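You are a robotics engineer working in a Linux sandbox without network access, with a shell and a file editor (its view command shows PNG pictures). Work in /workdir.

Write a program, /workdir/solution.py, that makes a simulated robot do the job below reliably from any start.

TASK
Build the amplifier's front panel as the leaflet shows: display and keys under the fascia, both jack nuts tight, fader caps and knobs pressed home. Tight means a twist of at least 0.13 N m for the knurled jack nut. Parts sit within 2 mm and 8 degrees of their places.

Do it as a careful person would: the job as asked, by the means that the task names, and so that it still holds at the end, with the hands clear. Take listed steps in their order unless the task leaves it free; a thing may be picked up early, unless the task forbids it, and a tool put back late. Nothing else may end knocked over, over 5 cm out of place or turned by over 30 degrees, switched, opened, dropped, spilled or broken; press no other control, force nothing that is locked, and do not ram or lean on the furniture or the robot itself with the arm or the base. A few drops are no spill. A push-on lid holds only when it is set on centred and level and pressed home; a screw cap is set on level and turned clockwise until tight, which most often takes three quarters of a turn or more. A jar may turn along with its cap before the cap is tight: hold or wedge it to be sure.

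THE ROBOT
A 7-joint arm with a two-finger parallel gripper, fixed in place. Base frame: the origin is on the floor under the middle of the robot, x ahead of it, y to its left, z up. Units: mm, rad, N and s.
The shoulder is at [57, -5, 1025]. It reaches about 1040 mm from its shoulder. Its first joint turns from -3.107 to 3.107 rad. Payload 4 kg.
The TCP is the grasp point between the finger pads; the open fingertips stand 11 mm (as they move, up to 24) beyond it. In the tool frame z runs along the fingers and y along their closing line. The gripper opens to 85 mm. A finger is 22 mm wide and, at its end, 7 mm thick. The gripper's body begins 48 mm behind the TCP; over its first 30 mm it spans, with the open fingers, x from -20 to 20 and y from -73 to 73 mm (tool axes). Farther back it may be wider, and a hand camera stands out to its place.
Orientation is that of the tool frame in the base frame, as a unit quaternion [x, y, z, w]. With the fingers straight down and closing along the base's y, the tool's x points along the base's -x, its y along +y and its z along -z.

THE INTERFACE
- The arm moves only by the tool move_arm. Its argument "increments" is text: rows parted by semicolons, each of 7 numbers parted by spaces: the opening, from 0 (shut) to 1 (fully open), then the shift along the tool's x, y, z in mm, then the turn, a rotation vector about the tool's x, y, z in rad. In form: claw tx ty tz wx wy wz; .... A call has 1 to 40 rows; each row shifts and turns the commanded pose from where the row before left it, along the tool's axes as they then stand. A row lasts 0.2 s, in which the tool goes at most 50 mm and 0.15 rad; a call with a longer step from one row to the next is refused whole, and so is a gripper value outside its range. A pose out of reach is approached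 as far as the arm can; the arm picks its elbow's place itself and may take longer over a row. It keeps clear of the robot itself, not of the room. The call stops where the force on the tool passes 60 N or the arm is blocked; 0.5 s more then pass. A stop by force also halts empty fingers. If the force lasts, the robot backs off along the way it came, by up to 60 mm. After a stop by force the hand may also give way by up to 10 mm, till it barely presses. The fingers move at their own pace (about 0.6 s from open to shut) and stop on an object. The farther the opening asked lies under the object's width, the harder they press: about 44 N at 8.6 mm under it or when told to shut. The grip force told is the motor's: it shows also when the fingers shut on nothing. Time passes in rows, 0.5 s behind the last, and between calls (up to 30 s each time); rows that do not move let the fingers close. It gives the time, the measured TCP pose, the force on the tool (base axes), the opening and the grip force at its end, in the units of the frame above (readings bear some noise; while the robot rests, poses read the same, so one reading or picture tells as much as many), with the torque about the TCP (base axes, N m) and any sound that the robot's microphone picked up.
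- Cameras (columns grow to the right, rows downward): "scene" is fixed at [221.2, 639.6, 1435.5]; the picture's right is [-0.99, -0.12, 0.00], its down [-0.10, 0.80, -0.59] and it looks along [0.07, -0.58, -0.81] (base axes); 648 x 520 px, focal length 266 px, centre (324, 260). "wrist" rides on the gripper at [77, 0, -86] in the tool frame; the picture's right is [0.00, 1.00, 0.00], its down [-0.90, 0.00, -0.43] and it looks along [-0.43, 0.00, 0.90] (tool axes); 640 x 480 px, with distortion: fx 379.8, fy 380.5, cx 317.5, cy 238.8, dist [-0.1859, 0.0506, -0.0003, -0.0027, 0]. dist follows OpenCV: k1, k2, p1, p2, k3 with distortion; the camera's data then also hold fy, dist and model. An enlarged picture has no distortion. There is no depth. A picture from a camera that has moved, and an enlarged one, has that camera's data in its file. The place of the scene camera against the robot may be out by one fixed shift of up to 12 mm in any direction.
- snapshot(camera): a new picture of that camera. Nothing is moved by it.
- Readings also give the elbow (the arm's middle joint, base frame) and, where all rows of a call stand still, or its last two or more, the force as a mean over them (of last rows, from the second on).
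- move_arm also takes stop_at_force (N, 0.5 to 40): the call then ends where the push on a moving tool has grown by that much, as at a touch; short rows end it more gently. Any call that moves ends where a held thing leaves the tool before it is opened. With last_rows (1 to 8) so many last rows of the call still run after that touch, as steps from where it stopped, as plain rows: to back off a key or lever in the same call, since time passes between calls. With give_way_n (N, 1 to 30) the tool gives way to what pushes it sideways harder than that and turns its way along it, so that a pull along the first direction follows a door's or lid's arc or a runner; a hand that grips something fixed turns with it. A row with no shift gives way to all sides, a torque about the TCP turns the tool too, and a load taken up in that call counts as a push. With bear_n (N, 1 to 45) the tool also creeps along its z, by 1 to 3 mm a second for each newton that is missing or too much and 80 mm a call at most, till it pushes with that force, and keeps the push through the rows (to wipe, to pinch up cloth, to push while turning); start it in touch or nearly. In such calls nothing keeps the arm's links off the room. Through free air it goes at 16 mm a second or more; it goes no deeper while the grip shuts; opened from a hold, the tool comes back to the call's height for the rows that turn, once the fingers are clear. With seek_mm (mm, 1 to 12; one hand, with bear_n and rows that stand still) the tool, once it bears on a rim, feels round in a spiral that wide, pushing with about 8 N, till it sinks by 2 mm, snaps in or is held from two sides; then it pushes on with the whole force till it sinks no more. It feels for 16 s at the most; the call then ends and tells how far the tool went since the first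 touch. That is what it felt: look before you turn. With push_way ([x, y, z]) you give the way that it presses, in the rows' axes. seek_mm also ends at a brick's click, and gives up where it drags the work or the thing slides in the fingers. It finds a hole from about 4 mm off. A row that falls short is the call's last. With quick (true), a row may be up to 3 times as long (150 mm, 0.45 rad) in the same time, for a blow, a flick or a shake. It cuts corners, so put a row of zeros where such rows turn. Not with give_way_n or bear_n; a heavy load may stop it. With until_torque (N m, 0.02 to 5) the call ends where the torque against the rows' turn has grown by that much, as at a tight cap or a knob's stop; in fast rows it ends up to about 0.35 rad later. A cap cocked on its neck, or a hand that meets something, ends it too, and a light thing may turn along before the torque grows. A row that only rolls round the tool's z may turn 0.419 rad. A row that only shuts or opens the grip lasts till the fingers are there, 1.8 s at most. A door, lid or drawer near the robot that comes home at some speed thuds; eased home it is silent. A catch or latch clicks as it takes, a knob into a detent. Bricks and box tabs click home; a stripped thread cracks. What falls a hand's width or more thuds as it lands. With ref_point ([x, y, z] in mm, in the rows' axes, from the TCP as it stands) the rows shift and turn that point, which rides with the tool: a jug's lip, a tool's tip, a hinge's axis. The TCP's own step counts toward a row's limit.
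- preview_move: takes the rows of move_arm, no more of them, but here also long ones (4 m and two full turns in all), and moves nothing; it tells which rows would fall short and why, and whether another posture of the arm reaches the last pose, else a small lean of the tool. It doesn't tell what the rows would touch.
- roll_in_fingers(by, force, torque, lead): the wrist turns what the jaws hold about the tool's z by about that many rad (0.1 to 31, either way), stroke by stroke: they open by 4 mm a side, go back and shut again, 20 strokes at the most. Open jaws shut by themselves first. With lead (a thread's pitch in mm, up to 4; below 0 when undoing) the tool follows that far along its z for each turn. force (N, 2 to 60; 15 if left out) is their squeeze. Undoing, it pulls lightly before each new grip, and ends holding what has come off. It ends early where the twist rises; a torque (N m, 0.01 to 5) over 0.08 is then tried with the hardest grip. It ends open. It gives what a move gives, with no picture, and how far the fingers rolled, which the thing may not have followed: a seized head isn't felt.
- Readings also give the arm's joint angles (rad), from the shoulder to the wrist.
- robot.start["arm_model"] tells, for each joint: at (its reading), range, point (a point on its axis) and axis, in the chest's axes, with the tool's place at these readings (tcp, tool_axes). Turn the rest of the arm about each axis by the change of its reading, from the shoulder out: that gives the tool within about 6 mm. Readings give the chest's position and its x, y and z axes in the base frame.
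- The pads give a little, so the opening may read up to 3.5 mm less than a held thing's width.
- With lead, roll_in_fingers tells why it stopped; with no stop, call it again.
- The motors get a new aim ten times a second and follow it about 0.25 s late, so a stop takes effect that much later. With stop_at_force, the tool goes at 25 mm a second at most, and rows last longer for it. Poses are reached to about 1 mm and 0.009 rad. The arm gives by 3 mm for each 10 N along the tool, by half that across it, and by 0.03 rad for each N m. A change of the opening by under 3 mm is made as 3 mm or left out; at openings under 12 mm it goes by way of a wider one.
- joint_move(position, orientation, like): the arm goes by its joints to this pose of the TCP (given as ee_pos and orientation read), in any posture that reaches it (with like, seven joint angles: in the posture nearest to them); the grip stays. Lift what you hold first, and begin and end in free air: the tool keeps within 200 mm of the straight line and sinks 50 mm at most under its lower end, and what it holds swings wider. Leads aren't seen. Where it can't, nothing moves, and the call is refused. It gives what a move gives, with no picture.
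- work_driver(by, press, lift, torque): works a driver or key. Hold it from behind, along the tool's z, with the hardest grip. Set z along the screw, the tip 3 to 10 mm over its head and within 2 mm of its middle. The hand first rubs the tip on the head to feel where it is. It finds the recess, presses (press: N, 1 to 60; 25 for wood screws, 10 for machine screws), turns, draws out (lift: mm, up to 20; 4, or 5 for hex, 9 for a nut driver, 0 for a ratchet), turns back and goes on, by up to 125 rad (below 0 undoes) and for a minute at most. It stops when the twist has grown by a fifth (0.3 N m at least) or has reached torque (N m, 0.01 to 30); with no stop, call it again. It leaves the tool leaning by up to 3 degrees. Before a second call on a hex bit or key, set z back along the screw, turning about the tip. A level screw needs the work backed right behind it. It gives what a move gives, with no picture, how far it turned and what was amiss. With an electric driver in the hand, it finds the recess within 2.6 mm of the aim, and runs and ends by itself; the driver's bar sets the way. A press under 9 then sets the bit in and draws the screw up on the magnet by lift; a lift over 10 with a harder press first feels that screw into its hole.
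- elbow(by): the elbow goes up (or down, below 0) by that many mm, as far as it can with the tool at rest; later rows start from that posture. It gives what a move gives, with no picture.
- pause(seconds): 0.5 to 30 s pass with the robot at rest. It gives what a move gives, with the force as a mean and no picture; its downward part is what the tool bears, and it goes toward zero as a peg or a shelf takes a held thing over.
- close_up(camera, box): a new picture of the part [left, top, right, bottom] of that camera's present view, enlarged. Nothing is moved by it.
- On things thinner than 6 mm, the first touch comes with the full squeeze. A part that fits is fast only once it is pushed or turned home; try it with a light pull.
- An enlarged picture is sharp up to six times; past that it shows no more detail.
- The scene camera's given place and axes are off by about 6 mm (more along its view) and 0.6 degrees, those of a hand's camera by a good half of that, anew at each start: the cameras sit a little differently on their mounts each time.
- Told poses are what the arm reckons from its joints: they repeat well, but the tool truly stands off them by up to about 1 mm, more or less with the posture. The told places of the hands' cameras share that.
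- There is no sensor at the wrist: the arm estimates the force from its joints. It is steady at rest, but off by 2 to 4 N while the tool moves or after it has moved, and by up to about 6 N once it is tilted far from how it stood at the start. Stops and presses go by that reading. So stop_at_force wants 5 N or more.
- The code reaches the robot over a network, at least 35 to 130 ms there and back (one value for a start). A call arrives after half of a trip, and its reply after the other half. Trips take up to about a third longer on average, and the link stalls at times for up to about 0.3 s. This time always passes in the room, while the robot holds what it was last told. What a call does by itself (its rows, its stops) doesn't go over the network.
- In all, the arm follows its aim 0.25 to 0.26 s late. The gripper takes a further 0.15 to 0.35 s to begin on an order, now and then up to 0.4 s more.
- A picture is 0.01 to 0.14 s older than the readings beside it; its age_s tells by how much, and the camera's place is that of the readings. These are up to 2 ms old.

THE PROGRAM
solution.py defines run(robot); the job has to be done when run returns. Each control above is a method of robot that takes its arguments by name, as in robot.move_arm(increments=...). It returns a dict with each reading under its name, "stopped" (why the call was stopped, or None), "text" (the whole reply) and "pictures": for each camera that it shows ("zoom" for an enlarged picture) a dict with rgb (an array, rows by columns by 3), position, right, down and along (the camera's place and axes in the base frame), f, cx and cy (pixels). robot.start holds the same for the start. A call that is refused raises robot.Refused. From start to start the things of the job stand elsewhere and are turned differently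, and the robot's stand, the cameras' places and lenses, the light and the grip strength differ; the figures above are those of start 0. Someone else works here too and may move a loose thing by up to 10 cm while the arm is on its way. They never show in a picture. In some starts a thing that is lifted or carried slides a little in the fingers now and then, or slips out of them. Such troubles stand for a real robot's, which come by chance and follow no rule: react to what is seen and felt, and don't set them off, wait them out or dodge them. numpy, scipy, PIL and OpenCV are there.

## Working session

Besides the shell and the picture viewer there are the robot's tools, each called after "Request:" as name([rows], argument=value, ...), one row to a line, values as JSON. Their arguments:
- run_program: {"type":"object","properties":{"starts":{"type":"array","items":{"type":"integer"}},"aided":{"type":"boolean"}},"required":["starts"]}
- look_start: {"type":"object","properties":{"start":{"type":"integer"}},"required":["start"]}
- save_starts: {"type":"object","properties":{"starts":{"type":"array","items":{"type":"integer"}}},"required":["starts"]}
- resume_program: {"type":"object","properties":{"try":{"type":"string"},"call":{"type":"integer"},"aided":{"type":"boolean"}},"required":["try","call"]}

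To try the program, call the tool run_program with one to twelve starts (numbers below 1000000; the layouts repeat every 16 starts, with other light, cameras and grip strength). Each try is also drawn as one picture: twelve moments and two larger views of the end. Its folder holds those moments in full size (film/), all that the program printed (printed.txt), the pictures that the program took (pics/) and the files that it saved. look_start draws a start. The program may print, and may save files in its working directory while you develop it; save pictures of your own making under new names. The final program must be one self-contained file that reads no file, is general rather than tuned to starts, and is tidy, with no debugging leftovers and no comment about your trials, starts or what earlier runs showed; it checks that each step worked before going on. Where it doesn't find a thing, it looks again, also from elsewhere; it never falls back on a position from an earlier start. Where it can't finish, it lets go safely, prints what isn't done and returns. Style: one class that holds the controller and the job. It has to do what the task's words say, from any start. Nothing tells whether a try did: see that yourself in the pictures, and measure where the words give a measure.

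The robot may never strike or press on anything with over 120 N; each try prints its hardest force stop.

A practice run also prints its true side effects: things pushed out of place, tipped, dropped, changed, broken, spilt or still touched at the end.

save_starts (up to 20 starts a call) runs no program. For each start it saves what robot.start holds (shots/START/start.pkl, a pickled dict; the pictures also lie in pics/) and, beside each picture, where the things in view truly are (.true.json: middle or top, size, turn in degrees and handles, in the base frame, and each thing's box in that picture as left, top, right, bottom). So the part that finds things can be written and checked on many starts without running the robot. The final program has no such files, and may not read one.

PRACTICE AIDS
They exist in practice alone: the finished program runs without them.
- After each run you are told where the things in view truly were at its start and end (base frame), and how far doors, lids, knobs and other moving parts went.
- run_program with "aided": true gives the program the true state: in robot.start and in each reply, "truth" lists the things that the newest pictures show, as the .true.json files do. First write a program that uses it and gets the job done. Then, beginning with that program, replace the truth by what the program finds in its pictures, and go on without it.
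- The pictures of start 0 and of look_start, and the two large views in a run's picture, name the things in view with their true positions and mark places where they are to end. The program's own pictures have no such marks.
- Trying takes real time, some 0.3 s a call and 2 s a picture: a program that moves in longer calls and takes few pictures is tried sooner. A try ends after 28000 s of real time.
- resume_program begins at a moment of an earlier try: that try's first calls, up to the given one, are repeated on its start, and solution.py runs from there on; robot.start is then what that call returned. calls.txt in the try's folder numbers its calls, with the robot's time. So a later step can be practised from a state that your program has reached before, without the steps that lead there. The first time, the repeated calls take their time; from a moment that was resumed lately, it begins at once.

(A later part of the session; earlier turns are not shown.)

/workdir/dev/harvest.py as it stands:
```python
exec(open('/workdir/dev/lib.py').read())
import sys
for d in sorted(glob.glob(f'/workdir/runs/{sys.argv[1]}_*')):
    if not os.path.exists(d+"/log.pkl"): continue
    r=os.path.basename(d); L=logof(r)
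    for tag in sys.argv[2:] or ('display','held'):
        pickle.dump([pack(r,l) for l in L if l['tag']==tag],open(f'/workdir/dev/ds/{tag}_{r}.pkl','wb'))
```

```bash
cd /workdir; cat dev/xh.py dev/xa.py dev/xf.py dev/res.py dev/brief.py dev/final.py; cat dev/lib.py
```

```text
import pickle,base64,zlib,time
np.set_printoptions(precision=2, suppress=True, linewidth=200)
S=np.array([1,1,1,1e3,1e3,1e3])
KINDS={k.name:k for k in SMALL_KINDS+(DISPLAY,)}
LOG=[]; CALLS=[0]; PICS=[0]
def note(*a,**k):
    with open('notes.txt','a') as f: print(*a,file=f,**k)
def keep(tag,view,**k):
    d={a:b for a,b in vars(view).items() if a not in('rgb','cache')}
    with open('log.pkl','ab') as f: pickle.dump(dict(tag=tag,view=d,**k),f)
    LOG.append(0)
class Counted:
    def __init__(s,robot): s.r=robot; s.start=robot.start; s.Refused=robot.Refused; s.truth=None
    def __getattr__(s,name):
        def call(**k):
            CALLS[0]+=1; r=getattr(s.r,name)(**k)
            odd=[l for l in r['text'].split('\n') if l.startswith('heard') and l!='heard: snap']
            if r['stopped'] and 'until_torque' not in k or odd: note('  ** call',CALLS[0],name,r['stopped'],*odd,'w',r.get('width'),r.get('ee_pos'))
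            if 'joint angles' in r:
                with open('joints.txt','a') as f: print(CALLS[0],r['clock'],'%.0f'%time.time(),*r['joint angles'],*r['ee_pos'],r['width'],*r['force'],file=f)
            if r.get('truth') and r.get('pictures'):
                s.truth=r['truth']
                with open('truth.pkl','ab') as f: pickle.dump((CALLS[0],r['truth']),f)
            return r
        return call
class Dev(PanelBuilder):
    skip=0; last=99
    def look(self,*a,**k):
        v=PanelBuilder.look(self,*a,**k); v.call=CALLS[0]; PICS[0]+=1; v.n=PICS[0]; open('npics','w').write(str(v.n)); return v
    def show(self,pose): return six_of(inverse(self.panel)@pose)*[1,1,1,57.3,57.3,57.3]
    def stock(self): return ' '.join('%s-%s%s(%.0f,%.0f)%.2f'%(t.colour[:3],t.kind.name[:3],'~'*(lean(t.pose)>.3),*carry(inverse(self.panel),middle_of(t))[:2],t.merit) for t in self.loose)
    def tell(self,p):
        if p is None: return note('  no plan')
        T=[q@p.grasp.tool for q in (p.start,p.goal)]; g=p.grasp.tool
        note("  plan %.2f"%p.cost,p.grasp.width,"lean %.2f %.2f"%tuple(lean(t@DOWN) for t in T),"roll %.2f %.2f"%tuple(self.posture(t)[6] for t in T),"tip",carry(g,tip_reach(p.grasp.width)*UP),'to',self.show(p.goal)[:3])
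    def spy(self):
        self.look(self.tool[:3,3],80)
        if self.robot.truth:
            t=min((t for t in self.robot.truth if 'nut' in t['name']),key=lambda t:np.linalg.norm(t['centre']-self.tool[:3,3]),default=None)
            note('  spy',t and (t['yaw'],t['centre'][2]))
    def prepare(self): self.find_panel(); self.calibrate(); self.earlier=self.survey()
    def checkpoint(self,left):
        n=len(self.steps())-len(left)
        if n>self.last: raise RuntimeError('END')
        note('==',n,left[0][0],'call',CALLS[0],'log',len(LOG),'t',self.reading['clock'],'cpu %.0f'%time.process_time())
        d={k:v for k,v in vars(self).items() if k not in('robot','reading','lens','loose','mounted','mounts','earlier')}
        d.update(skip=n,calls=CALLS[0],mounts=[self.mount]*30,lens={**vars(self.lens),'rgb':None,'cache':{}},loose=[{**vars(t),'kind':t.kind.name} for t in self.loose],mounted=[(k.name,p) for k,p in self.mounted])
        pickle.dump(d,open('state%d.pkl'%n,'wb'))
def revive(d):
    b=Dev.__new__(Dev); vars(b).update(d); CALLS[0]=d['calls']
    b.lens=Record(**d['lens']); b.lens.rgb=np.zeros((480,640,3),np.float32)
    b.loose=[Record(**{**t,'kind':KINDS[t['kind']]}) for t in d['loose']]; b.mounted=[(KINDS[k],p) for k,p in d['mounted']]
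    return b
def resumed(robot,state):
    b=revive(pickle.loads(zlib.decompress(base64.b64decode(state)))); b.robot=Counted(robot); b.reading=robot.start; b.fallen=False; b.earlier=b.survey()
    return b
def run(robot):
    Dev(Counted(robot)).build()
class Clumsy(Dev):
    def slip(self,stations,stride,swing,lo=0.0):
        poses=[self.aim]
        for s in stations: poses+=self.path(poses[-1],s,stride,swing)
        poses=poses[1:]; k=int(RNG.uniform(lo,.9)*len(poses)); poses=(poses+[poses[-1]]*3)[:k+3]
        self.follow(poses,[0.0]*k+[1.0]*3); note('  !! DROP row',k,self.show(self.tool)[:3])
        self.move(shift(z=30)@self.aim); self.set_opening(0)
    def checkpoint(self,left):
        Dev.checkpoint(self,left); DUE[0]=RNG.random()<{'display':.6,'fascia':.6,'volume knob':.9}.get(left[0][0],.4)
    def carry_fascia(self,*poses):
        if len(poses)>1 and DUE[0]:
            DUE[0]=False; self.move(*[p@inverse(self.load.held) for p in poses[:-1]],stride=15,swing=.08)
            goal=shift(*RNG.uniform(-8,8,2))@poses[-1]@turn(z=RNG.uniform(-.1,.1))
            self.slip([goal@inverse(self.load.held)],15,.08,.4); return False
        return Dev.carry_fascia(self,*poses)
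    def bring(self,goal):
        if DUE[0]:
            DUE[0]=False; self.slip(self.way_over(goal@inverse(self.load.held),CLEAR_HEIGHT),30,.12); return False
        return Dev.bring(self,goal)
    def steps(self):
        def safe(f):
            try: f()
            except RuntimeError as e: note('  !! FAILED',e); print('failed:',e); self.put_away()
        return [(n,functools.partial(safe,f)) if n!='fascia' else (n,f) for n,f in Dev.steps(self)]
DUE=[False]
def run(robot):
    global RNG
    RNG=np.random.default_rng(int(robot.start['pictures']['wrist']['rgb'].sum()))
    Clumsy(Counted(robot)).build()
import sys,glob,pickle,zlib,base64,os
r,n=sys.argv[1],int(sys.argv[2]); last=int(sys.argv[3]) if len(sys.argv)>3 else 99
raw=open(f'/workdir/runs/{r}/state{n}.pkl','rb').read()
open('/workdir/dev/xr.py','w').write(f"STATE={base64.b64encode(zlib.compress(raw))!r}\ndef run(robot):\n    b=resumed(robot,STATE); b.last={last}; b.build()\n")
os.system('sh /workdir/dev/mk.sh xr'); print('resume',r,'call',pickle.loads(raw)['calls'])
import sys,glob,re
# only the steps that were not plain, unless a second argument is given
for d in sorted(glob.glob(f'/workdir/runs/{sys.argv[1]}*')):
    print('####',d.split('/')[-1]); line=''; out=[]
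    for l in open(d+'/notes.txt'):
        w=l.split()
        if not w: continue
        if w[0]=='==': out.append(line); line=' '.join(w[1:3])+' c'+w[w.index('call')+1]+':'
        elif w[0] in('take','held','display','seated'): line+=' '+w[0][0]+w[1].lstrip('0')
        elif w[0]=='check': line+=' chk%s/%.1f'%(w[1].lstrip('0'),float(re.findall(r'-?[\d.]+',l.split('[')[1])[2]))
        elif w[0]=='panel' and float(w[1])<.6: line+=' PANEL'+w[1][1:]
        elif w[0]=='plan' and float(w[1])>2: line+=' plan'+w[1]
        elif w[0]=='grip': line+=' g'+w[1]
        elif w[0]=='push': e=l.split('|')[-1].split(); line+=' p'+e[-2].split(',')[-1]+'/'+e[-1].split(',')[-1]
        elif w[0]=='tight': line+=' T'+w[1]
        elif w[0]=='hard': line+=' [HARD '+w[-1]+']'
        elif w[0]=='spy': line+=' '+''.join(w[1:])
        elif w[0]=='posture': line+=' ~'
        elif w[0] in('**','SLID','astray','no','!!'): line+=' ['+' '.join(w)[:(150 if w[0]=='**' else 50)]+']'
        elif w[0] in('tumbled','newcomer'): line+=' '+w[0][:3]+w[1][1:]+('/'+w[-1] if w[0][0]=='t' else '')
        elif w[0]=='stock': line+=' SURVEY'
    out.append(line)
    for l in out[1:]:
        if len(sys.argv)>2 or '[' in l or 'SURVEY' in l or 'PANEL' in l or l.count('chk')>1 or l.count(' p')>3 or l.count(' g')>1+('green' in l): print(l[:700])
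import glob,re,ast
out=[]
for f in sorted(glob.glob('/workdir/dev/p[0-9]*_*.py')):
    for l in open(f).read().split('\n'):
        if l.rstrip().endswith('#D'): continue
        out.append(l.replace('#F ',''))
s='\n'.join(out).rstrip()+'\n\n\ndef run(robot):\n    PanelBuilder(robot).build()\n'
s=re.sub(r'\n{4,}','\n\n\n',s); s=re.sub(r'\n{3,}(    )',r'\n\n\1',s); s=re.sub(r'\n+(# -{20,})',r'\n\n\n\1',s)
ast.parse(s); open('/workdir/solution.py','w').write(s); print(len(s.split('\n')),'lines')
import pickle,json,time,glob,os
exec(compile(''.join(open(_f).read() for _f in sorted(glob.glob('/workdir/dev/p[0-9]*_*.py'))+['/workdir/dev/xh.py']),'all','exec'))
def keep(*a,**k): pass
def note(*a,**k): print(*a,**k)
np.set_printoptions(precision=2, suppress=True, linewidth=200)
def fat(d):
    v=Record(**d); v.rgb=v.rgb.astype(np.float32); v.cache={}
    if v.hand and 'opening' not in d: v.hand=moved(finger_hulls(85,2),v.tool)
    return v
def load(s):
    D=pickle.load(open(f'/workdir/dev/sv/{s}.pkl','rb'))
    D['cal']=[fat(v) for v in D['cal']]; D['views']=[fat(v) for v in D['views']]; D['leaf']=fat(D['leaf']); return D
def draw(v,items,sc=1):
    im=cv2.resize(v.rgb.astype(np.uint8),None,fx=sc,fy=sc,interpolation=cv2.INTER_CUBIC)
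    for shape,pose in items:
        e=visible_edges(shape,pose,v)
        for p in project(v,carry(pose,e[:,:3])):
            cv2.circle(im,(int(round((p[0]+.5)*sc*16-8)),int(round((p[1]+.5)*sc*16-8))),14,(255,0,255),-1,cv2.LINE_AA,4)
    return im
def save(f,im): cv2.imwrite(f,np.ascontiguousarray(im[...,::-1]).astype(np.uint8))
def tile(ims,cols,size=None):
    ims=[cv2.resize(np.asarray(i,np.uint8),size,interpolation=cv2.INTER_AREA) if size else np.asarray(i,np.uint8) for i in ims]
    ims+=[np.zeros_like(ims[0])]*(-len(ims)%cols)
    return np.vstack([np.hstack(ims[i:i+cols]) for i in range(0,len(ims),cols)])
S=np.array([1,1,1,1e3,1e3,1e3])

def fit_dims(make,theta,views,poses,prior=1.0,slack=(1,1,1,.004,.004,.02),reaches=(1.5,1,.7,.5,.5),blockers=None,verbose=True):
    """poses: one per view, each free within slack"""
    theta=np.array(theta,float); th0=theta.copy(); slack=np.array(slack,float)+1e-9; X=np.zeros((len(views),6))
    for reach in reaches:
        sh=make(theta); M=[]
        for i,(v,P,x) in enumerate(zip(views,poses,X)):
            Q=P@motion(x*slack)
            ok=facing(sh.edges,carry(inverse(Q),v.camera[:3,3]))
            pts=carry(Q,sh.edges[:,:3])
            ok&=inside(v,project(v,pts),4)&~hidden(pts,v.camera[:3,3],moved(sh.hulls,Q)+v.hand+(blockers[i] if blockers else []))
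            M.append((ok,match_edges(sh.edges[ok],Q,v,reach)))
        J=[]
        for j in range(len(theta)):
            for d in (1e-3,-1e-3):
                e=make(theta+d*np.eye(len(theta))[j]).edges
                if len(e)==len(sh.edges): break
            J.append((e[:,:3]-sh.edges[:,:3])/d)
        J=np.array(J); n=len(theta)
        def res(z):
            pts=sh.edges[:,:3]+np.tensordot(z[:n]-theta,J,1); out=[]
            for v,P,x,(ok,m) in zip(views,poses,z[n:].reshape(-1,6),M):
                out.append(((project(v,carry(P@motion(x*slack),pts[ok]))-m.target)*m.across).sum(1)/m.scale*np.sqrt(m.weight)/(.3*reach))
            o=np.concatenate(out); o=np.sign(o)*np.sqrt(np.log1p(o*o))
            return np.concatenate([o,(z[:n]-th0)/prior,z[n:]])
        r=least_squares(res,np.r_[theta,X.ravel()],max_nfev=15)
        theta,X=r.x[:n],r.x[n:].reshape(-1,6)
    if verbose: print(theta,'median miss',np.median(abs(r.fun))*.3*reach)
    return theta,[P@motion(x*slack) for P,x in zip(poses,X)]

def rundir(r): return glob.glob(f'/workdir/runs/{r}' if '_' in r else f'/workdir/runs/{r}_*')[0]
def stream(f):
    out=[]
    with open(f,'rb') as h:
        while True:
            try: out.append(pickle.load(h))
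            except EOFError: return out
def logof(r):
    L=stream(rundir(r)+'/log.pkl')
    for i,l in enumerate(L): l['view'].setdefault('n',i+1)
    return L
def viewof(r,l):
    F=sorted(glob.glob(rundir(r)+'/pics/*.png'),key=lambda f:int(os.path.basename(f).split('_')[0]))
    f=F[l['view']['n']-1-int(open(rundir(r)+'/npics').read())]
    return Record(**l['view'],rgb=cv2.imread(f)[...,::-1].astype(np.float32),cache={})
def stateof(r,n): return revive(pickle.load(open(rundir(r)+'/state%d.pkl'%n,'rb')))
def truthat(r,call):
    T=stream(rundir(r)+'/truth.pkl'); return [t for c,ts in T if c==call for t in ts]
def pack(r,l):
    v=viewof(r,l); return {**l,'png':cv2.imencode('.png',v.rgb.astype(np.uint8))[1],'truth':truthat(r,l['view']['call']),'run':r}
def unpack(l): return Record(**l['view'],rgb=cv2.imdecode(l['png'],1).astype(np.float32),cache={})
def dataset(tag): return [l for f in sorted(glob.glob(f'/workdir/dev/ds/{tag}_*.pkl')) for l in pickle.load(open(f,'rb'))]
```

```bash
cd /workdir; python dev/harvest.py 030 tumbled close take held display | tail -3; mkdir -p bak/v2; cp dev/p*_*.py bak/v2/; python dev/final.py; python -c "import solution"; cp solution.py dev/final_v1.py; python dev/brief.py 030 | cut -c1-420 | head -120; df -h /workdir | tail -1
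```

```text
1760 lines
#### 030_start1104
0 display c30: d.60 [no plan] plan4.80 t.60 g66.0 ~ h.61/73 p-0.3/4 d.66 [no plan] ~ t.49 g66.0 h.36/43 p0.2/7 ~ d.79 plan3.53 ~ t.70 g66.0 h.67/93 p3.8/17 chk.80/4.1 p0.4/18! chk.80/0.2
2 green c175: ~ t.60 g14.0 [!! DROP row 8 [-165.06 6.73 125.1 ]] SURVEY new.77 tum.73/1.70 plan4.22 ~ t.63 g17.2 SURVEY new.78 ~ tum.72/1.71 plan4.43 ~ t.71 g16.9 SURVEY new.82 ~ tum.68/1.71 plan4.00 ~ t.67 g14.0 h.21/10 [SLID] p6.3/11 h.55/28 p6.3/10 p6.4/10 p6.5/11 p7.1/10 p6.8/12 p6.3/11 p7.6/11 h.55/28 p6.6/10 p7.4/11 p7.4/10 p8.0/10 p7.7/10 p7.4/11 p7.5/9 ~ h.43/22 p0.0/5 ~ tum.69/1.70 plan3.53 ~ t.78 g14.8 h.55
3 yellow c478: t.76 g14.0 [!! DROP row 8 [-127.95 -28.23 125.4 ]] ~ SURVEY new.95 tum.76/1.72 [no plan] plan3.45 t.52 g17.9 h.54/48 p-0.1/5 SURVEY new.95 tum.81/1.70 plan3.98 ~ t.86 g14.0 h.63/33 p6.8/10 h.75/39 p6.6/10 p6.6/10 p6.8/11 p7.1/10 p6.8/9 p6.8/12 p6.7/11 h.68/36 p6.6/9 p7.2/10 p7.0/10 p7.3/11 p6.6/10 p7.3/12 p7.3/10 h.67/35 p0.5/6 t.73 g14.0 ~ h.94/64 p1.8/1 p0.5/10! chk.66/0.5
5 red c761: t.85 g14.0 [!! DROP row 11 [-205.83 27.14 125. ]] SURVEY new.97 tum.80/0.01 ~ t.74 g14.0 h.93/63 p1.7/9 p0.9/13! chk.67/0.3
6 fascia c826: g7.5 p0.7/8 s.90 SURVEY
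8 nut c965: t.75 g17.7 [** call 978 move_arm None heard: thud w 85.3 [401.6, 423.2, 874.0]] [!! DROP row 5 [-160.79 -89.45 124.8 ]] SURVEY new.55 tum.79/0.03 t.71 g17.9 h.53/40 p5.5/10 T2: T3: (-97.0,792.0) (-97.0,792.0) chk.77/0.7
10 fader c1109: t.92 g16.1 [!! DROP row 0 [ -84.61 -208.42 125.1 ]] SURVEY new.77 tum.91/1.57 [no plan] plan3.94 t.79 g12.0 h.80/69 p0.3/5 t1.00 g16.1 h.95/82 p1.8/4 p1.4/31! chk.70/1.5
15 green c1335: t.84 g17.7 [!! DROP row 4 [185.24 -52.24 125.1 ]] SURVEY new.93 ~ tum.76/0.01 t.87 g17.9 h.72/57 p7.3/-0 p1.2/18! chk.78/2.0
16 red c1403: t.84 g17.7 [** call 1416 move_arm None heard: thud w 84.8 [641.2, 292.5, 874.2]] [!! DROP row 6 [106.95 -38.85 125. ]] SURVEY new.87 ~ tum.85/0.00 t.72 g17.9 h.71/55 p14.0/11 h.70/57 p6.4/0 p-0.1/26! chk.74/2.0
17 volume c1484: t.69 g31.7 [** call 1494 move_arm None heard: thud w 84.8 [720.3, 299.2, 874.3]] [!! DROP row 3 [162.95 16.56 125.1 ]] SURVEY new.87 ~ tum.78/0.01 t.72 g32.0 h.63/34 p8.0/2 p2.4/19 chk.65/2.4 p1.1/29! chk.47/1.8
#### 030_start1105
0 display c30: d.76 [no plan] t.89 g66.0 [** call 45 move_arm None heard: thud w 85.2 [389.3, 207.0, 873.7]] [!! DROP row 4 [ -99.16 -252.13 124.71]] SURVEY new.90 d.73 plan4.40 t.84 g66.0 h.72/99 p4.4/18 chk.62/5.0 p0.2/21! chk.74/0.1
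1 blue c110: t.66 g14.1 [** call 122 move_arm None heard: thud w 85.2 [463.9, 485.9, 874.0]] [!! DROP row 3 [-221.37 9.68 125.01]] SURVEY new.72 tum.82/0.01 t.67 g14.1 h.92/65 p1.7/10 p0.7/15! chk.60/0.7
2 green c170: t.67 g14.1 [!! DROP row 18 [-56.21 -23.02 84.11]] ~ SURVEY new.97 ~ tum.69/1.66 [no plan] t.84 g16.8 SURVEY new.97 ~ tum.67/1.66 [no plan] t.80 g16.8 SURVEY new.97 ~ tum.78/1.70 [no plan] t.73 g16.8 SURVEY new.97 ~ tum.77/1.71 [no plan] t.84 g16.8 SURVEY new.97 ~ tum.61/1.58 [no plan] t.67 g17.1 SURVEY new.97 ~ tum.76/1.70 [no plan] t.81 g16.8 SURVEY new.97 ~ tum.77/1.70 [no plan] t.84 g16.8 SURVEY new.
3 yellow c531: SURVEY new.45 ~ tum.41/2.65 new.39 ~ tum.28/1.10 new.20 t.77 g14.1 [!! DROP row 10 [-30.04 -21.68 104.41]] SURVEY new.51 ~ tum.79/0.51 t.36 SURVEY new.52 ~ tum.82/0.50 t.47 g14.1 h.66/49 p0.8/9! p0.8/9! chk.68/0.6
4 white c653: t.82 g14.1 [!! DROP row 0 [-229.89 -25.66 125.31]] SURVEY new.38 ~ tum.58/2.77 new.29 ~ tum.48/1.26 new.18 t.83 g14.1 h.96/66 p1.5/3 p0.3/12! chk.69/0.6
6 fascia c758: g7.5 [!! DROP row 3 [-141.54 -67.02 113.61]] s.50 SURVEY [no plan]
#### 030_start1106
0 display c30: [astray [ 1.04 0.77 -3.84 5.32 -44.87 4.53] [1.403,] ~ [astray [ 2.96 0.01 -7.97 8.48 -15.84 0.07] [1.358,] d.84 ~ t.83 g22.0 [!! DROP row 11 [-95.96 9.33 123.54]] ~ SURVEY new.87 ~ d.67 [no plan] plan5.32 ~ t.68 g65.9 h.80/74 p0.9/4 [astray [ 3.97 -10.2 1.94 307.09 -86.53 1901.96] [0] ~ d.75 [no plan] plan2.33 ~ t.56 g65.9 h.62/74 p0.5/5 ~ d.67 plan3.94 ~ t.77 g65.9 h.56/77 p4.9/20 chk.71/4.5 p1.2/22!
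1 blue c181: t.63 g14.0 [!! DROP row 8 [-81.99 -22.82 103.84]] ~ SURVEY new.93 ~ tum.65/1.69 [no plan] plan3.09 t.46 g18.1 h.54/51 p0.9/8 tum.71/1.70 plan3.84 t.74 g17.2 SURVEY new.97 ~ tum.73/1.68 plan3.78 t.75 g16.8 tum.69/1.70 plan3.75 t.78 g17.2 tum.71/1.70 plan3.79 t.74 g16.8 tum.69/1.70 plan3.77 t.73 g16.8 tum.71/1.70 plan3.74 t.76 g16.8 tum.68/1.71 plan3.86 t.74 g16.8 tum.72/1.71 plan3.69 t.64 g14.0 h.71/48 p2
3 yellow c449: t.74 g14.0 [** call 461 move_arm None heard: thud w 85.3 [160.1, 552.1, 872.9]] [!! DROP row 7 [-148.14 -28.2 124.94]] ~ SURVEY new.97 ~ tum.70/1.84 [no plan] plan3.67 t.59 g14.0 h.53/27 p1.5/6 [astray [ -19.55 -1.45 -7.75 359.75 -112.29 1591.92] ~ t.84 g14.0 h.82/59 p1.7/4 p0.3/17! chk.69/0.4
4 white c537: t.60 g14.0 [!! DROP row 15 [ -3.8 -21.24 103.84]] SURVEY new.98 ~ tum.61/2.72 [no plan] plan2.21 ~ t.69 g17.2 ~ SURVEY new.98 ~ tum.62/2.66 [no plan] plan2.03 t.35 SURVEY new.98 ~ tum.58/2.72 [no plan] plan2.06 t.57 g16.8 SURVEY new.98 ~ tum.57/2.71 [no plan] plan2.18 ~ t.75 g17.2 ~ SURVEY new.98 ~ tum.61/2.65 [no plan] t.55 g16.8 SURVEY new.98 ~ tum.60/2.65 [no plan] t.57 g16.8 SURVEY new.97 ~ tum.67/2
5 red c905: SURVEY new.22 t.80 g14.0 [!! DROP row 14 [-124.45 21.94 103.94]] SURVEY new.97 ~ tum.70/1.68 [no plan] plan3.62 t.55 g16.8 SURVEY new.97 ~ tum.63/1.67 [no plan] plan3.85 t.45 g16.8 SURVEY new.97 ~ tum.72/1.69 [no plan] plan3.75 t.51 g16.8 SURVEY new.97 ~ tum.67/1.69 [no plan] plan3.74 t.47 g16.8 SURVEY new.98 ~ tum.71/1.69 [no plan] plan3.65 t.51 g16.8 SURVEY new.98 ~ tum.70/1.69 [no plan] plan3.74 t.32 S
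6 fascia c1260: g7.6 [!! DROP row 7 [-154.26 -31.21 113.64]] s.33 SURVEY PANEL.30 g7.6 p4.8/9 p5.1/8 p4.8/9 p5.1/8 s.86 SURVEY PANEL.34 g7.6 p5.0/8 p5.0/9 p5.0/7 p5.3/7 ~ s.86 SURVEY PANEL.42 g7.6 p5.2/7 p4.8/8 p4.8/7 p4.9/9 s.86 SURVEY PANEL.41 g7.6 p4.5/9 p5.1/8 p4.8/10 p4.9/8 ~ s.84
#### 030_start1107
0 display c30: d.76 [no plan] t.81 g65.9 [** call 46 move_arm None heard: thud w 85.1 [494.0, 489.2, 874.3]] [!! DROP row 3 [-300.83 14.9 125.52]] SURVEY new.92 d.69 [no plan] [!! FAILED the display lies where the hand cannot t]
1 blue c68: ~ SURVEY new.79 tum.12/2.79 new.30 tum.24/1.11 new.16 t.65 g14.1 h.93/67 p1.7/1 p0.6/12! chk.64/0.5
2 green c129: t.91 g14.1 [!! DROP row 3 [-133.25 -1.99 125.02]] SURVEY new.89 ~ tum.71/1.70 plan4.93 t.77 g14.1 [astray [ 1.13 -8.82 -34.2 1314.02 -166.92 -1641.28] ~ h.78/53 p7.0/10 h.68/46 p7.0/11 p8.6/11 p8.3/10 p7.0/10 p6.0/9 p3.0/9 p1.6/20! chk.64/0.5
3 yellow c238: t.77 g14.1 [** call 251 move_arm None heard: thud w 85.1 [538.4, 373.1, 874.0]] [!! DROP row 8 [-187.74 -35.45 125.22]] ~ SURVEY new.84 ~ tum.77/0.02 t.79 g14.1 h.74/51 p2.8/10 p2.0/14! chk.70/0.6
4 white c302: t.65 g14.1 [!! DROP row 4 [-168.34 -34.12 125.62]] SURVEY new.74 tum.69/3.09 [no plan] plan3.52 ~ t.75 g16.7 ~ SURVEY new.74 tum.68/3.09 [no plan] plan3.51 t.75 g16.7 SURVEY new.77 tum.68/3.08 [no plan] plan3.48 ~ t.77 g16.7 SURVEY new.74 tum.64/3.10 [no plan] plan3.39 ~ t.79 g17.3 SURVEY new.79 ~ tum.65/3.08 [no plan] plan3.52 ~ t.75 g16.7 SURVEY new.79 tum.63/3.08 [no plan] plan3.47 t.75 g17.3 SURVEY 
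5 red c665: SURVEY new.15 t.84 g14.1 h.86/62 p1.3/3 p0.0/14! chk.70/0.5
6 fascia c709: g7.6 p0.4/8 s.90 SURVEY
8 nut c844: ~ t.69 g18.1 h.57/42 p7.2/10 [astray [ 4.36 -1.39 -10.96 9.44 10.82 1.73] [0.283] h.57/42 PANEL.57 [astray [-2.11 1.17 3.21 -6. -3.38 -3.43] [0.291, 1] [astray [-2.11 1.27 3.21 -6. -3.38 -3.43] [0.291, 1] p7.4/10 [astray [ -2.91 1.27 3.24 0.09 -13.36 -5.16] [0.284] [astray [ 6.07 -3.31 -7.2 7.95 24.71 -2.81] [0.29, ] p7.6/10 [** call 892 move_arm stopped in row 1: the held thing left the tool; the command
9 fader c1032: SURVEY new.85 ~ tum.30/1.19 new.72 tum.31/1.97 new.72 tum.23/2.89 t.85 g12.0 [** call 1080 move_arm None heard: thud w 85.1 [675.7, 221.5, 873.5]] [!! DROP row 7 [ 16.21 -51.43 124.72]] SURVEY new.84 ~ tum.31/2.32 new.81 ~ tum.91/0.01 t.94 g12.0 h.79/68 p1.6/-0 p0.1/27! chk.73/2.0
12 fader c1209: ~ t.94 g16.0 [** call 1224 move_arm None heard: thud w 84.7 [554.7, 169.9, 873.7]] [!! DROP row 2 [ -34.36 -172.32 124.92]] ~ SURVEY new.00 ~ tum.95/1.58 plan3.90 t.99 g16.0 h.90/75 p6.0/10 p5.3/31 chk.77/3.0 p1.1/21! chk.68/1.9
13 fader c1299: t.87 g16.0 [!! DROP row 11 [64.42 27.73 94.52]] SURVEY new.91 ~ tum.90/1.57 [no plan] [!! FAILED the fader cap lies where the hand cannot]
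14 blue c1335: SURVEY new.36 tum.74/0.01 t.80 g18.1 [!! DROP row 2 [166.84 -49.48 125.62]] SURVEY new.93 ~ tum.62/1.56 [no plan] t.82 g17.7 h.49/37 [SLID] p-3.4/1 tum.75/1.57 plan4.95 t.85 g17.7 h.73/61 PANEL.40 p7.0/3 p1.8/25! chk.77/2.2
16 red c1488: t.87 g18.1 h.79/68 p13.4/10 h.74/64 p13.6/11 p14.2/10 p14.0/11 p13.3/10 p6.9/1 p-0.9/29! chk.67/2.2
17 volume c1579: t.81 g31.2 h.47/15 p4.4/-1 p1.4/18 chk.56/2.0 p2.5/24! chk.72/2.0
#### 030_start1108
0 display c30: d.68 [no plan] t.81 g66.0 h.74/116 p0.2/6 d.76 plan3.48 ~ t.69 g66.0 h.62/85 p4.4/14 chk.86/4.6 p1.9/18! chk.84/0.2
1 blue c106: t.76 g13.9 [** call 120 move_arm None heard: thud w 85.2 [540.7, 433.7, 872.0]] [!! DROP row 2 [-208.59 6.73 124.6 ]] ~ SURVEY new.66 tum.79/0.01 t.80 g13.9 h.89/63 p2.7/11 p2.0/15! chk.62/0.5
2 green c170: t.81 g13.9 [!! DROP row 4 [-107.66 -8.16 124.5 ]] SURVEY new.92 ~ tum.71/1.70 [no plan] t.67 g17.2 SURVEY new.91 ~ tum.67/1.70 [no plan] t.64 g17.2 SURVEY new.91 ~ tum.70/1.70 [no plan] t.71 g16.8 SURVEY new.94 ~ tum.67/1.70 [no plan] t.69 g16.8 SURVEY new.92 ~ tum.67/1.71 [no plan] t.72 g16.8 SURVEY new.91 ~ tum.69/1.70 [no plan] t.64 g17.2 SURVEY new.93 ~ tum.69/1.71 [no plan] t.72 g17.2 SURVEY new.92
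3 yellow c520: SURVEY new.60 tum.32/1.99 new.52 tum.81/0.00 t.92 g13.9 [** call 555 move_arm None heard: thud w 84.8 [557.9, 360.8, 872.3]] [!! DROP row 5 [-143.39 -29.33 124.9 ]] SURVEY new.89 ~ tum.77/0.02 t.82 g13.9 h.92/65 p1.8/7 p0.8/11! chk.60/0.6
5 red c631: t.74 g13.9 [** call 644 move_arm None heard: thud w 85.2 [510.3, 485.4, 873.2]] [!! DROP row 3 [-267.43 18.74 125.8 ]] SURVEY new.79 tum.87/0.00 t.92 g13.9 h.82/58 p1.9/11! p1.9/11! chk.74/0.6
6 fascia c693: g7.7 [!! DROP row 4 [-150.78 -55.55 114.4 ]] s.51 SURVEY ~ g7.7 p0.4/8 s.89 SURVEY
8 nut c861: t.73 g17.7 [** call 872 move_arm None heard: thud w 85.2 [525.6, 318.8, 871.6]] [!! DROP row 6 [-132.74 -82.07 124.2 ]] SURVEY new.52 tum.72/0.02 t.79 g17.7 h.63/47 p6.4/10 T2: T2: (-97.0,792.0) (-97.0,792.0) chk.73/1.0
11 fader c1042: t.83 g16.0 [** call 1055 move_arm None heard: thud w 85.2 [678.0, 227.9, 872.2]] [!! DROP row 9 [ 36.93 -31.71 124.8 ]] SURVEY new.86 ~ tum.96/0.00 [no plan] t.83 g12.1 h.85/73 p1.2/6 t.90 g16.0 h.95/82 p2.3/2 p0.3/18! chk.65/2.1
12 fader c1127: t.88 g16.0 [!! DROP row 7 [ 48.27 -34.82 124.3 ]] SURVEY new.84 tum.91/0.01 plan3.04 t.99 g16.0 [astray [ 2.01 -45.19 -21.89 385.56 -5.07 2221.15] ] ~ h.80/69 p3.5/1 p2.1/19! chk.71/2.2
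13 fader c1194: ~ t.88 g16.0 [!! DROP row 1 [ 6.77 -198.7 124.5 ]] ~ SURVEY new.66 ~ tum.46/1.50 new.51 tum.50/2.42 [no plan] [!! FAILED the fader cap lies where the hand cannot]
14 blue c1246: SURVEY new.20 t.76 g17.7 h.77/65 p12.5/9 h.77/65 p4.8/-1 p0.7/15! chk.72/2.4
15 green c1304: t.81 g18.0 [!! DROP row 9 [ 52.53 -24.58 124.4 ]] SURVEY new.93 ~ tum.71/1.56 [no plan] t.64 g17.7 h.57/43 p0.3/5 tum.78/1.57 [no plan] plan4.27 t.85 g17.7 h.82/69 p2.0/5 t.79 g18.0 h.76/63 p7.6/1 p0.6/18! chk.83/2.4
16 red c1423: t.85 g18.0 [** call 1436 move_arm None heard: thud w 85.2 [725.4, 143.9, 871.8]] [!! DROP row 5 [130.54 -53.6 124.4 ]] SURVEY new.91 ~ tum.77/0.00 t.86 g18.0 h.70/57 p6.3/2 p1.5/15! chk.77/2.5
17 volume c1493: t.69 g31.6 [!! DROP row 4 [134.57 15.29 125.6 ]] SURVEY new.60 tum.75/0.05 [no plan] [!! FAILED the volume knob lies where the hand cann]
#### 030_start1110
0 display c30: d.88 t.91 g22.0 [!! DROP row 1 [-192.2 -235.82 125.22]] ~ SURVEY new.51 d.73 [no plan] t.83 g66.1 h.72/112 p0.5/6 ~ d.78 plan2.31 t.86 g66.1 h.56/77 p4.4/20 chk.79/3.9 p1.1/19! chk.72/0.1
1 blue c137: t.72 g14.0 [!! DROP row 8 [-81.17 -21.42 105.12]] SURVEY new.99 ~ tum.78/0.66 t.54 g14.0 h.95/73 p1.4/4 p-0.1/13! chk.77/0.4
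2 green c201: t.70 g14.0 [!! DROP row 9 [-56.15 -22.83 84.12]] SURVEY new.73 ~ tum.85/0.02 t.74 g14.3 h.78/57 p1.2/3! p1.2/3! chk.74/0.5
5 red c314: t.91 g14.0 [!! DROP row 4 [-252.59 20.8 125.32]] SURVEY new.99 tum.67/3.09 [no plan] plan2.55 ~ t.73 g16.8 SURVEY new.99 tum.64/3.09 [no plan] plan2.55 ~ t.76 g17.1 SURVEY new.99 tum.71/3.10 [no plan] plan2.53 ~ t.68 g17.1 SURVEY new.99 tum.66/3.10 [no plan] plan2.54 ~ t.62 g16.8 SURVEY new.99 tum.64/3.10 [no plan] plan2.72 ~ t.59 g17.1 SURVEY new.99 tum.66/3.10 [no plan] plan2.57 ~ t.64 g17.1 SURVEY new.
6 fascia c671: g7.7 p1.2/8 s.85 SURVEY
7 nut c720: SURVEY new.18 t.84 g17.8 [!! DROP row 6 [-116.08 -23.38 125.22]] ~ SURVEY new.71 tum.68/1.59 [no plan] t.61 g17.1 h.49/37 p1.1/5 ~ tum.59/1.66 [no plan] t.55 g17.8 h.47/36 p0.9/6 tum.59/1.65 [no plan] t.55 g17.5 h.46/35 p1.3/5 tum.57/1.65 [no plan] t.50 g17.5 h.49/37 p1.4/6 tum.59/1.66 [no plan] t.54 g17.5 h.47/36 p0.9/5 tum.62/1.66 [no plan] t.54 g17.5 h.39/30 p1.3/5 tum.60/1.65 [no plan] t.55 g17.5 h.50
8 nut c1057: tum.59/1.65 [no plan] t.49 g17.5 h.46/35 p0.7/5 tum.58/1.66 [no plan] t.55 g17.8 h.46/35 p1.0/7 tum.65/1.62 [no plan] t.41 g17.5 h.41/31 p1.4/4 tum.65/1.61 [no plan] t.55 g17.5 h.53/40 p0.4/5 tum.64/1.61 [no plan] t.59 g17.8 h.45/34 p1.1/5 tum.61/1.61 [no plan] t.45 g17.5 h.50/38 p1.2/4 tum.64/1.61 [no plan] t.57 g17.8 h.53/40 p0.1/5 tum.59/1.61 [no plan] t.66 g17.8 h.43/33 p1.5/8 tum.57/1.61 [no plan] t
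9 fader c1381: t.85 g11.9 [!! DROP row 0 [ 54.7 -224.79 124.62]] SURVEY new.30 ~ tum.52/1.75 [no plan] plan3.44 t.39 SURVEY new.29 tum.48/1.74 new.26 ~ tum.88/0.01 t.83 g11.9 h.92/79 p2.8/1 p0.8/22! chk.70/0.2
11 fader c1508: t.94 g16.1 [** call 1518 move_arm stopped in row 4: the held thing left the tool; the commanded pose is now the measured one w 0.0 [416.4, 294.6, 871.2]] SURVEY new.41 tum.38/3.00 new.33 tum.21/2.81 new.32 tum.25/2.77 t.99 g16.1 h.91/78 p3.9/2 p0.4/15! chk.73/0.7
12 fader c1584: t1.00 g16.1 [!! DROP row 1 [ 4.37 -199.11 125.02]] SURVEY new.48 ~ tum.22/2.82 new.46 tum.37/3.06 new.45 tum.24/2.79 t1.00 g16.1 h.83/71 p3.3/-0 p0.6/21! chk.63/1.0
13 fader c1668: t.99 g16.1 [** call 1681 move_arm stopped in row 10: the held thing left the tool; the commanded pose is now the measured one heard: thud w 0.0 [348.1, 459.9, 871] SURVEY new.99 ~ tum.93/1.57 plan3.77 t.98 g16.1 ~ h.66/57 p6.6/10 h.67/58 p6.8/11 p6.9/10 p7.2/10 p6.8/10 p7.3/11 p7.6/11 p7.1/10 h.72/62 p7.0/12 p10.1/10 p10.1/10 p9.9/9 p9.8/11 p7.4/11 p7.2/11 h.58/50 p1.6/7 t1.00 g16.1 h.83/71 p2.7/2 p1.
14 blue c1887: t.86 g17.8 [!! DROP row 0 [224.11 -56.17 125.12]] ~ SURVEY new.13 t.87 g17.8 h.72/58 p6.1/1 p0.3/22! chk.88/1.0
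15 green c1949: t.91 g17.8 [!! DROP row 9 [ 55.44 -23.17 100.82]] ~ SURVEY new.91 ~ tum.74/0.01 t.76 g17.8 h.70/57 p7.4/0 p-0.8/15! chk.87/1.1
17 volume c2053: t.80 g31.8 [!! DROP row 0 [224.42 5.75 125.32]] SURVEY new.59 ~ tum.73/0.02 t.83 g31.8 h.57/32 p6.6/2 p2.9/20 chk.73/3.0 p1.7/26! chk.56/1.9
#### 030_start1112
3 yellow c119: t.76 g14.1 [** call 132 move_arm None heard: thud w 85.1 [513.0, 91.0, 872.4]] [!! DROP row 1 [-265.3 -35.36 124.8 ]] ~ SURVEY new.65 tum.83/0.02 t.81 g14.4 h.85/62 p1.6/8 p0.6/12! chk.69/0.5
6 fascia c246: g7.6 [!! DROP row 6 [-145.74 -23.86 114.5 ]] ~ s.51 SURVEY ~ g7.6 p0.3/8 s.89 SURVEY
9 fader c518: t.79 g12.2 [** call 528 move_arm None heard: thud w 84.7 [538.2, -128.0, 872.4]] [!! DROP row 7 [-43.69 -29.62 124.8 ]] SURVEY new.99 ~ tum.97/1.58 [no plan] t.67 g14.1 h.79/59 p-0.2/5 tum.93/1.57 plan3.46 t.95 g16.0 h.92/71 p2.4/2 p0.3/17! chk.76/0.3
16 red c798: t.79 g17.9 [!! DROP row 6 [ 86.06 -22.68 124.4 ]] SURVEY new.89 ~ tum.84/0.01 t.85 g17.9 h.51/41 p7.3/3 p2.5/24! chk.84/0.5
17 volume c864: t.69 g31.5 [!! DROP row 5 [111.38 19. 125.1 ]] SURVEY new.56 ~ tum.26/1.25 new.49 tum.05/1.17 new.45 tum.43/1.14 SURVEY new.50 ~ tum.34/1.58 new.47 tum.26/1.24 new.47 tum.09/1.08 SURVEY new.54 ~ tum.31/1.91 new.53 ~ tum.34/1.16 new.45 tum.03/1.17 ~ SURVEY new.54 ~ tum.37/1.93 new.49 tum.50/1.10 new.47 tum.27/1.26 [!! FAILED no silver volume knob was found]
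#### 030_start1114
2 green c99: t.80 g14.0 [!! DROP row 9 [-56.32 -22.39 84.81]] SURVEY new.75 ~ tum.79/0.01 t.69 g14.0 h.96/68 p1.7/11 p1.1/17! chk.62/0.5
4 white c191: t.71 g14.0 [!! DROP row 4 [-162.55 -24.95 124.91]] SURVEY new.85 ~ tum.69/0.02 t.82 g14.0 h.77/55 p1.6/10 p0.6/16! chk.70/0.5
6 fascia c284: g7.5 [!! DROP row 3 [-150.56 -72.48 113.01]] s.51 SURVEY ~ g7.5 p0.1/11 s.90 SURVEY
7 nut c374: t.81 g18.0 [!! DROP row 9 [-115.86 -22.51 90.21]] ~ SURVEY new.60 ~ tum.76/0.02 t.87 g17.5 h.51/39 p6.3/11 T2: T3: (-85.0,792.0) (-86.0,792.0) chk.76/0.5
8 nut c493: t.00 t.70 g17.5 [!! DROP row 7 [-60.2 -42.47 124.31]] SURVEY new.79 tum.40/2.01 new.74 tum.28/2.11 new.71 tum.26/1.91 tum.66/3.09 [no plan] plan4.91 t.76 g17.5 h.70/52 p0.7/4 tum.73/1.59 [no plan] t.61 g17.5 h.54/41 p0.5/7 tum.73/1.64 plan5.05 t.52 g17.5 ~ h.41/30 p6.9/10 Tno T3: T2: (88.0,792.0) (87.0,792.0) chk.54/0.6
10 fader c729: t.99 g16.0 [!! DROP row 10 [ -1.01 18.25 109.51]] SURVEY new.98 ~ tum.92/1.58 [no plan] [!! FAILED the fader cap lies where the hand cannot]
11 fader c766: SURVEY new.98 ~ tum.92/1.58 [no plan] [!! FAILED the fader cap lies where the hand cannot]
12 fader c790: SURVEY new.98 ~ tum.89/1.58 [no plan] [!! FAILED the fader cap lies where the hand cannot]
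13 fader c814: SURVEY new.98 ~ tum.90/1.58 [no plan] [!! FAILED the fader cap lies where the hand cannot]
14 blue c838: SURVEY new.17 t.86 g18.0 h.72/58 p7.5/3 p0.2/26! chk.87/1.5
17 volume c952: t.67 g31.5 [!! DROP row 5 [110.71 18.39 125.31]] ~ SURVEY new.36 ~ tum.28/1.93 new.31 tum.31/1.17 new.27 tum.28/1.98 t.82 g31.5 h.70/39 p7.7/0 p2.2/19 chk.70/2.4 p2.5/33 [HARD True] [astray [ 0.05 0.43 9.5 -2.58 -5.42 -0.01] [-0.728,] chk.77/0.8
#### 030_start1116
0 display c30: d.76 plan3.46 t.83 g22.0 [** call 44 move_arm None heard: thud w 85.0 [258.2, -34.5, 874.3]] [!! DROP row 1 [-247.65 -251.63 125.35]] SURVEY new.46 d.43 new.06 d.33 SURVEY new.48 [astray [ 36.92 16.21 -9.27 249.23 115.54 -1407.41]] ~ d.44 new.45 d.34 new.43 d.42 d.42 ~ SURVEY new.38 d.43 new.19 d.33 SURVEY new.71 ~ d.37 new.56 d.33 new.48 d.29 d.33 [!! FAILED no black display was found]
1 blue c187: ~ SURVEY new.09 t.71 g14.0 [!! DROP row 1 [-233.58 13.44 125.05]] ~ SURVEY new.12 t.81 g14.0 h.96/68 p1.4/1 p0.1/11! chk.67/0.6
6 fascia c374: g7.7 [** call 385 move_arm stopped in row 5: the held thing left the tool; the commanded pose is now the measured one w 0.0 [388.9, -448.9, 848.8]] ~ s.50 SURVEY g7.7 [!! DROP row 7 [-152.05 -17.33 113.05]] ~ s.48 SURVEY ~ g7.7 [astray [-0.71 3.31 -6.23 -5.28 12.97 4.45] [-0.653] p25.0/8 p24.8/9 p23.5/7 p23.5/7 [astray [ -1.54 -5.02 19.61 6.15 -17.95 1.73] [-0.6] s.31 SURVEY PANEL.44 g7.7 p0.5/14 s.94 
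11 fader c810: t.98 g16.1 [** call 823 move_arm None heard: thud w 85.0 [420.5, -317.4, 873.1]] [!! DROP row 5 [ 35.88 -92.91 124.15]] SURVEY new.83 ~ tum.93/0.00 t1.00 g16.1 h.87/75 p3.7/0 p0.6/24! chk.69/1.0
14 blue c937: t.86 g17.8 [!! DROP row 3 [139.2 -42.48 125.35]] SURVEY new.94 ~ tum.72/1.58 [no plan] t.87 g17.5 h.82/62 p-1.0/6 tum.69/1.58 plan4.14 t.82 g17.5 h.82/67 p7.8/2 p-0.2/25! chk.79/1.5
15 green c1034: t.79 g17.5 h.79/62 p13.9/11 h.79/62 p13.8/12 p14.3/11 p7.7/2 p0.1/21! chk.86/1.6
16 red c1095: t.81 g17.8 h.75/61 p13.4/10 h.72/58 p13.6/10 p14.2/11 p6.5/1 p0.1/15! chk.88/1.7
17 volume c1159: t.80 g31.5 [** call 1169 move_arm None heard: thud w 85.0 [535.2, -445.3, 874.2]] [!! DROP row 3 [165.06 19.67 125.25]] SURVEY new.64 ~ tum.77/0.02 t.78 g31.8 h.61/34 p7.8/1 p0.9/19 chk.73/2.7 p0.4/27! chk.59/1.5
#### 030_start1117
0 display c30: d.79 plan2.39 t.91 g66.0 [** call 45 move_arm stopped in row 13: the held thing left the tool; the commanded pose is now the measured one w 14.8 [513.8, 293.7, 874.2]] SURVEY new.69 d.62 [no plan] plan2.07 ~ t.57 g66.0 h.45/54 p1.7/10 d.78 plan4.77 t.81 g66.0 h.63/87 p4.3/14 chk.76/4.4 p0.8/11! chk.80/0.2
2 green c160: ~ t.72 g14.0 [!! DROP row 5 [-81.64 -15.62 124.47]] ~ SURVEY new.95 ~ tum.74/1.70 [no plan] t.82 g17.2 SURVEY new.96 ~ tum.73/1.70 [no plan] t.84 g16.8 SURVEY new.95 ~ tum.75/1.70 [no plan] t.70 g16.8 SURVEY new.96 ~ tum.73/1.70 [no plan] t.83 g17.2 SURVEY new.95 ~ tum.76/1.70 [no plan] [!! FAILED the key cap lies where the hand cannot t]
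3 yellow c329: SURVEY new.67 tum.26/2.87 new.44 tum.42/1.99 new.34 tum.26/2.89 t.00 SURVEY new.98 tum.78/0.01 t.88 g14.0 h.91/63 p1.8/7 p0.7/12! chk.60/0.5
4 white c415: t.71 g14.0 [!! DROP row 10 [-70.16 -26.84 124.97]] SURVEY new.83 tum.28/2.83 new.43 tum.35/1.04 new.43 ~ tum.37/1.99 SURVEY new.78 tum.29/2.87 new.40 ~ tum.67/0.08 t.55 g14.4 h.71/49 p1.6/4 p0.3/11! chk.72/0.4
6 fascia c553: g7.5 p5.1/8 p4.9/7 p4.9/10 p5.2/7 s.92 SURVEY PANEL.37 g7.5 p5.2/8 p5.0/8 p4.8/8 p5.1/8 s.93 SURVEY PANEL.34 g7.5 p4.8/8 p4.5/7 p4.8/8 p5.1/7 ~ s.96 SURVEY PANEL.32 g7.5 [** call 857 move_arm stopped in row 3: the held thing left the tool; the commanded pose is now the measured one w 0.0 [521.9, 337.9, 867.4]] s.94 SURVEY PANEL.38 g7.5 p4.7/8 p4.9/8 p5.0/7 p4.6/9 ~ s.94
#### 030_start1118
0 display c30: d.83 t.85 g22.0 [!! DROP row 18 [-72.8 21.43 102.13]] SURVEY new.00 ~ d.65 [no plan] plan4.55 t.68 g66.1 h.36/43 p0.8/6 d.72 [no plan] plan2.04 ~ t.71 g66.1 h.58/70 p-0.4/9 ~ d.80 plan2.25 t.94 g66.1 h.64/89 p3.8/12 chk.77/4.3 p0.7/13! chk.74/0.2
2 green c198: t.80 g14.1 [!! DROP row 4 [-107.27 -7.67 125.13]] SURVEY new.97 tum.85/0.02 t.76 g14.1 h.87/60 p2.2/9 p1.1/14! chk.66/0.7
3 yellow c258: t.66 g14.1 [!! DROP row 14 [-94.42 -22.47 124.83]] SURVEY new.92 ~ tum.71/1.69 plan5.35 ~ t.94 g15.2 h.55/31 p1.8/10 p1.2/21! [** call 322 move_arm None heard: pop w 14.4 [613.4, 354.0, 799.7]] [astray [ 6.77 -0.56 2.37 2.25 9.67 -4.56] [0.764, ] chk.74/0.8
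4 white c326: t.61 g14.1 [!! DROP row 4 [-169.33 -31.86 125.03]] ~ SURVEY new.87 tum.72/0.00 t.63 g14.1 h.90/62 p1.8/10 p0.7/15! chk.73/0.5
5 red c391: t.71 g14.1 [** call 401 move_arm None heard: thud w 84.7 [492.7, 552.9, 873.2]] [!! DROP row 2 [-278.55 33.04 124.23]] SURVEY new.97 tum.72/1.71 [no plan] t.75 g16.7 ~ SURVEY new.98 tum.72/1.70 [no plan] t.80 g16.7 SURVEY new.97 tum.69/1.71 [no plan] t.66 g16.7 ~ SURVEY new.97 tum.71/1.71 [no plan] t.78 g16.7 SURVEY new.97 tum.75/1.68 [no plan] t.79 g16.7 ~ SURVEY new.97 tum.72/1.70 [no plan] t.80 g16.7 S
6 fascia c719: g7.6 [!! DROP row 6 [-154.74 -30.58 114.63]] ~ s.44 SURVEY [no plan]
#### 030_start1119
0 display c30: d.88 t.97 g21.8 [!! DROP row 5 [-214.81 -27.62 125.53]] SURVEY new.76 d.88 plan7.83 t.89 g65.9 h.80/111 p3.4/19 chk.41/1.8 p0.3/23! chk.78/0.1
4 white c189: t.67 g14.0 [!! DROP row 0 [-235.15 -35.34 124.93]] SURVEY new.49 tum.34/1.87 new.48 ~ tum.28/0.48 new.45 ~ tum.26/0.37 t.66 g14.0 h.93/68 p1.0/3 p-0.2/12! chk.64/0.6
5 red c269: t.74 g14.0 [!! DROP row 6 [-223.78 20.92 125.83]] SURVEY new.98 tum.84/0.01 t.84 g14.0 h.88/69 p1.8/11 p1.1/17! chk.72/0.3
6 fascia c333: g7.4 p0.6/11 ~ s.91 SURVEY
7 nut c390: t.73 g17.6 [!! DROP row 0 [-224.32 -129.9 124.63]] ~ SURVEY new.24 t.81 g17.9 h.61/46 p5.6/13 T2: T3: (50.0,792.0) (50.0,792.0) chk.59/0.3
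8 nut c502: t.68 g17.9 [!! DROP row 17 [116.36 -22.94 88.93]] SURVEY new.57 ~ tum.67/1.63 [no plan] t.55 [** call 546 move_arm stopped in row 6: the force on the tool changed by as much as was asked; the commanded pose now lies on the row's line, as far al] SURVEY new.57 ~ tum.66/1.57 [no plan] t.80 [** call 574 move_arm stopped in row 6: the force on the tool changed by as much as was asked; the commanded pose now l
9 fader c838: SURVEY new.42 ~ tum.56/0.75 t.49 [** call 869 move_arm stopped in row 5: the force on the tool changed by as much as was asked; the commanded pose now lies on the row's line, as far al] SURVEY new.42 ~ tum.63/1.02 t.55 [** call 900 move_arm stopped in row 4: the force on the tool changed by as much as was asked; the commanded pose now lies on the row's line, as far al] SURVEY new.38 ~ tum.53/1.61 [no pl
10 fader c1203: ~ SURVEY new.54 ~ tum.51/0.20 t.42 [** call 1234 move_arm stopped in row 6: the force on the tool changed by as much as was asked; the commanded pose now lies on the row's line, as far a] SURVEY new.54 ~ tum.51/3.10 [no plan] t.33 SURVEY new.54 ~ tum.48/0.06 t.48 [** call 1288 move_arm stopped in row 6: the force on the tool changed by as much as was asked; the commanded pose now lies on the row's lin
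11 fader c1589: SURVEY new.65 ~ tum.55/0.02 t.48 g9.4 SURVEY new.59 ~ tum.58/0.03 t.52 g9.4 SURVEY new.54 ~ tum.57/1.09 plan2.97 t.35 SURVEY new.53 ~ tum.50/0.10 t.51 [** call 1704 move_arm stopped in row 6: the force on the tool changed by as much as was asked; the commanded pose now lies on the row's line, as far a] SURVEY new.56 ~ tum.50/1.52 [no plan] plan2.73 t.56 g9.4 SURVEY new.68 ~ tum.48/0.44 t.40 SURVEY new
/dev/vda        252G  9.3G   72G  12% /
```

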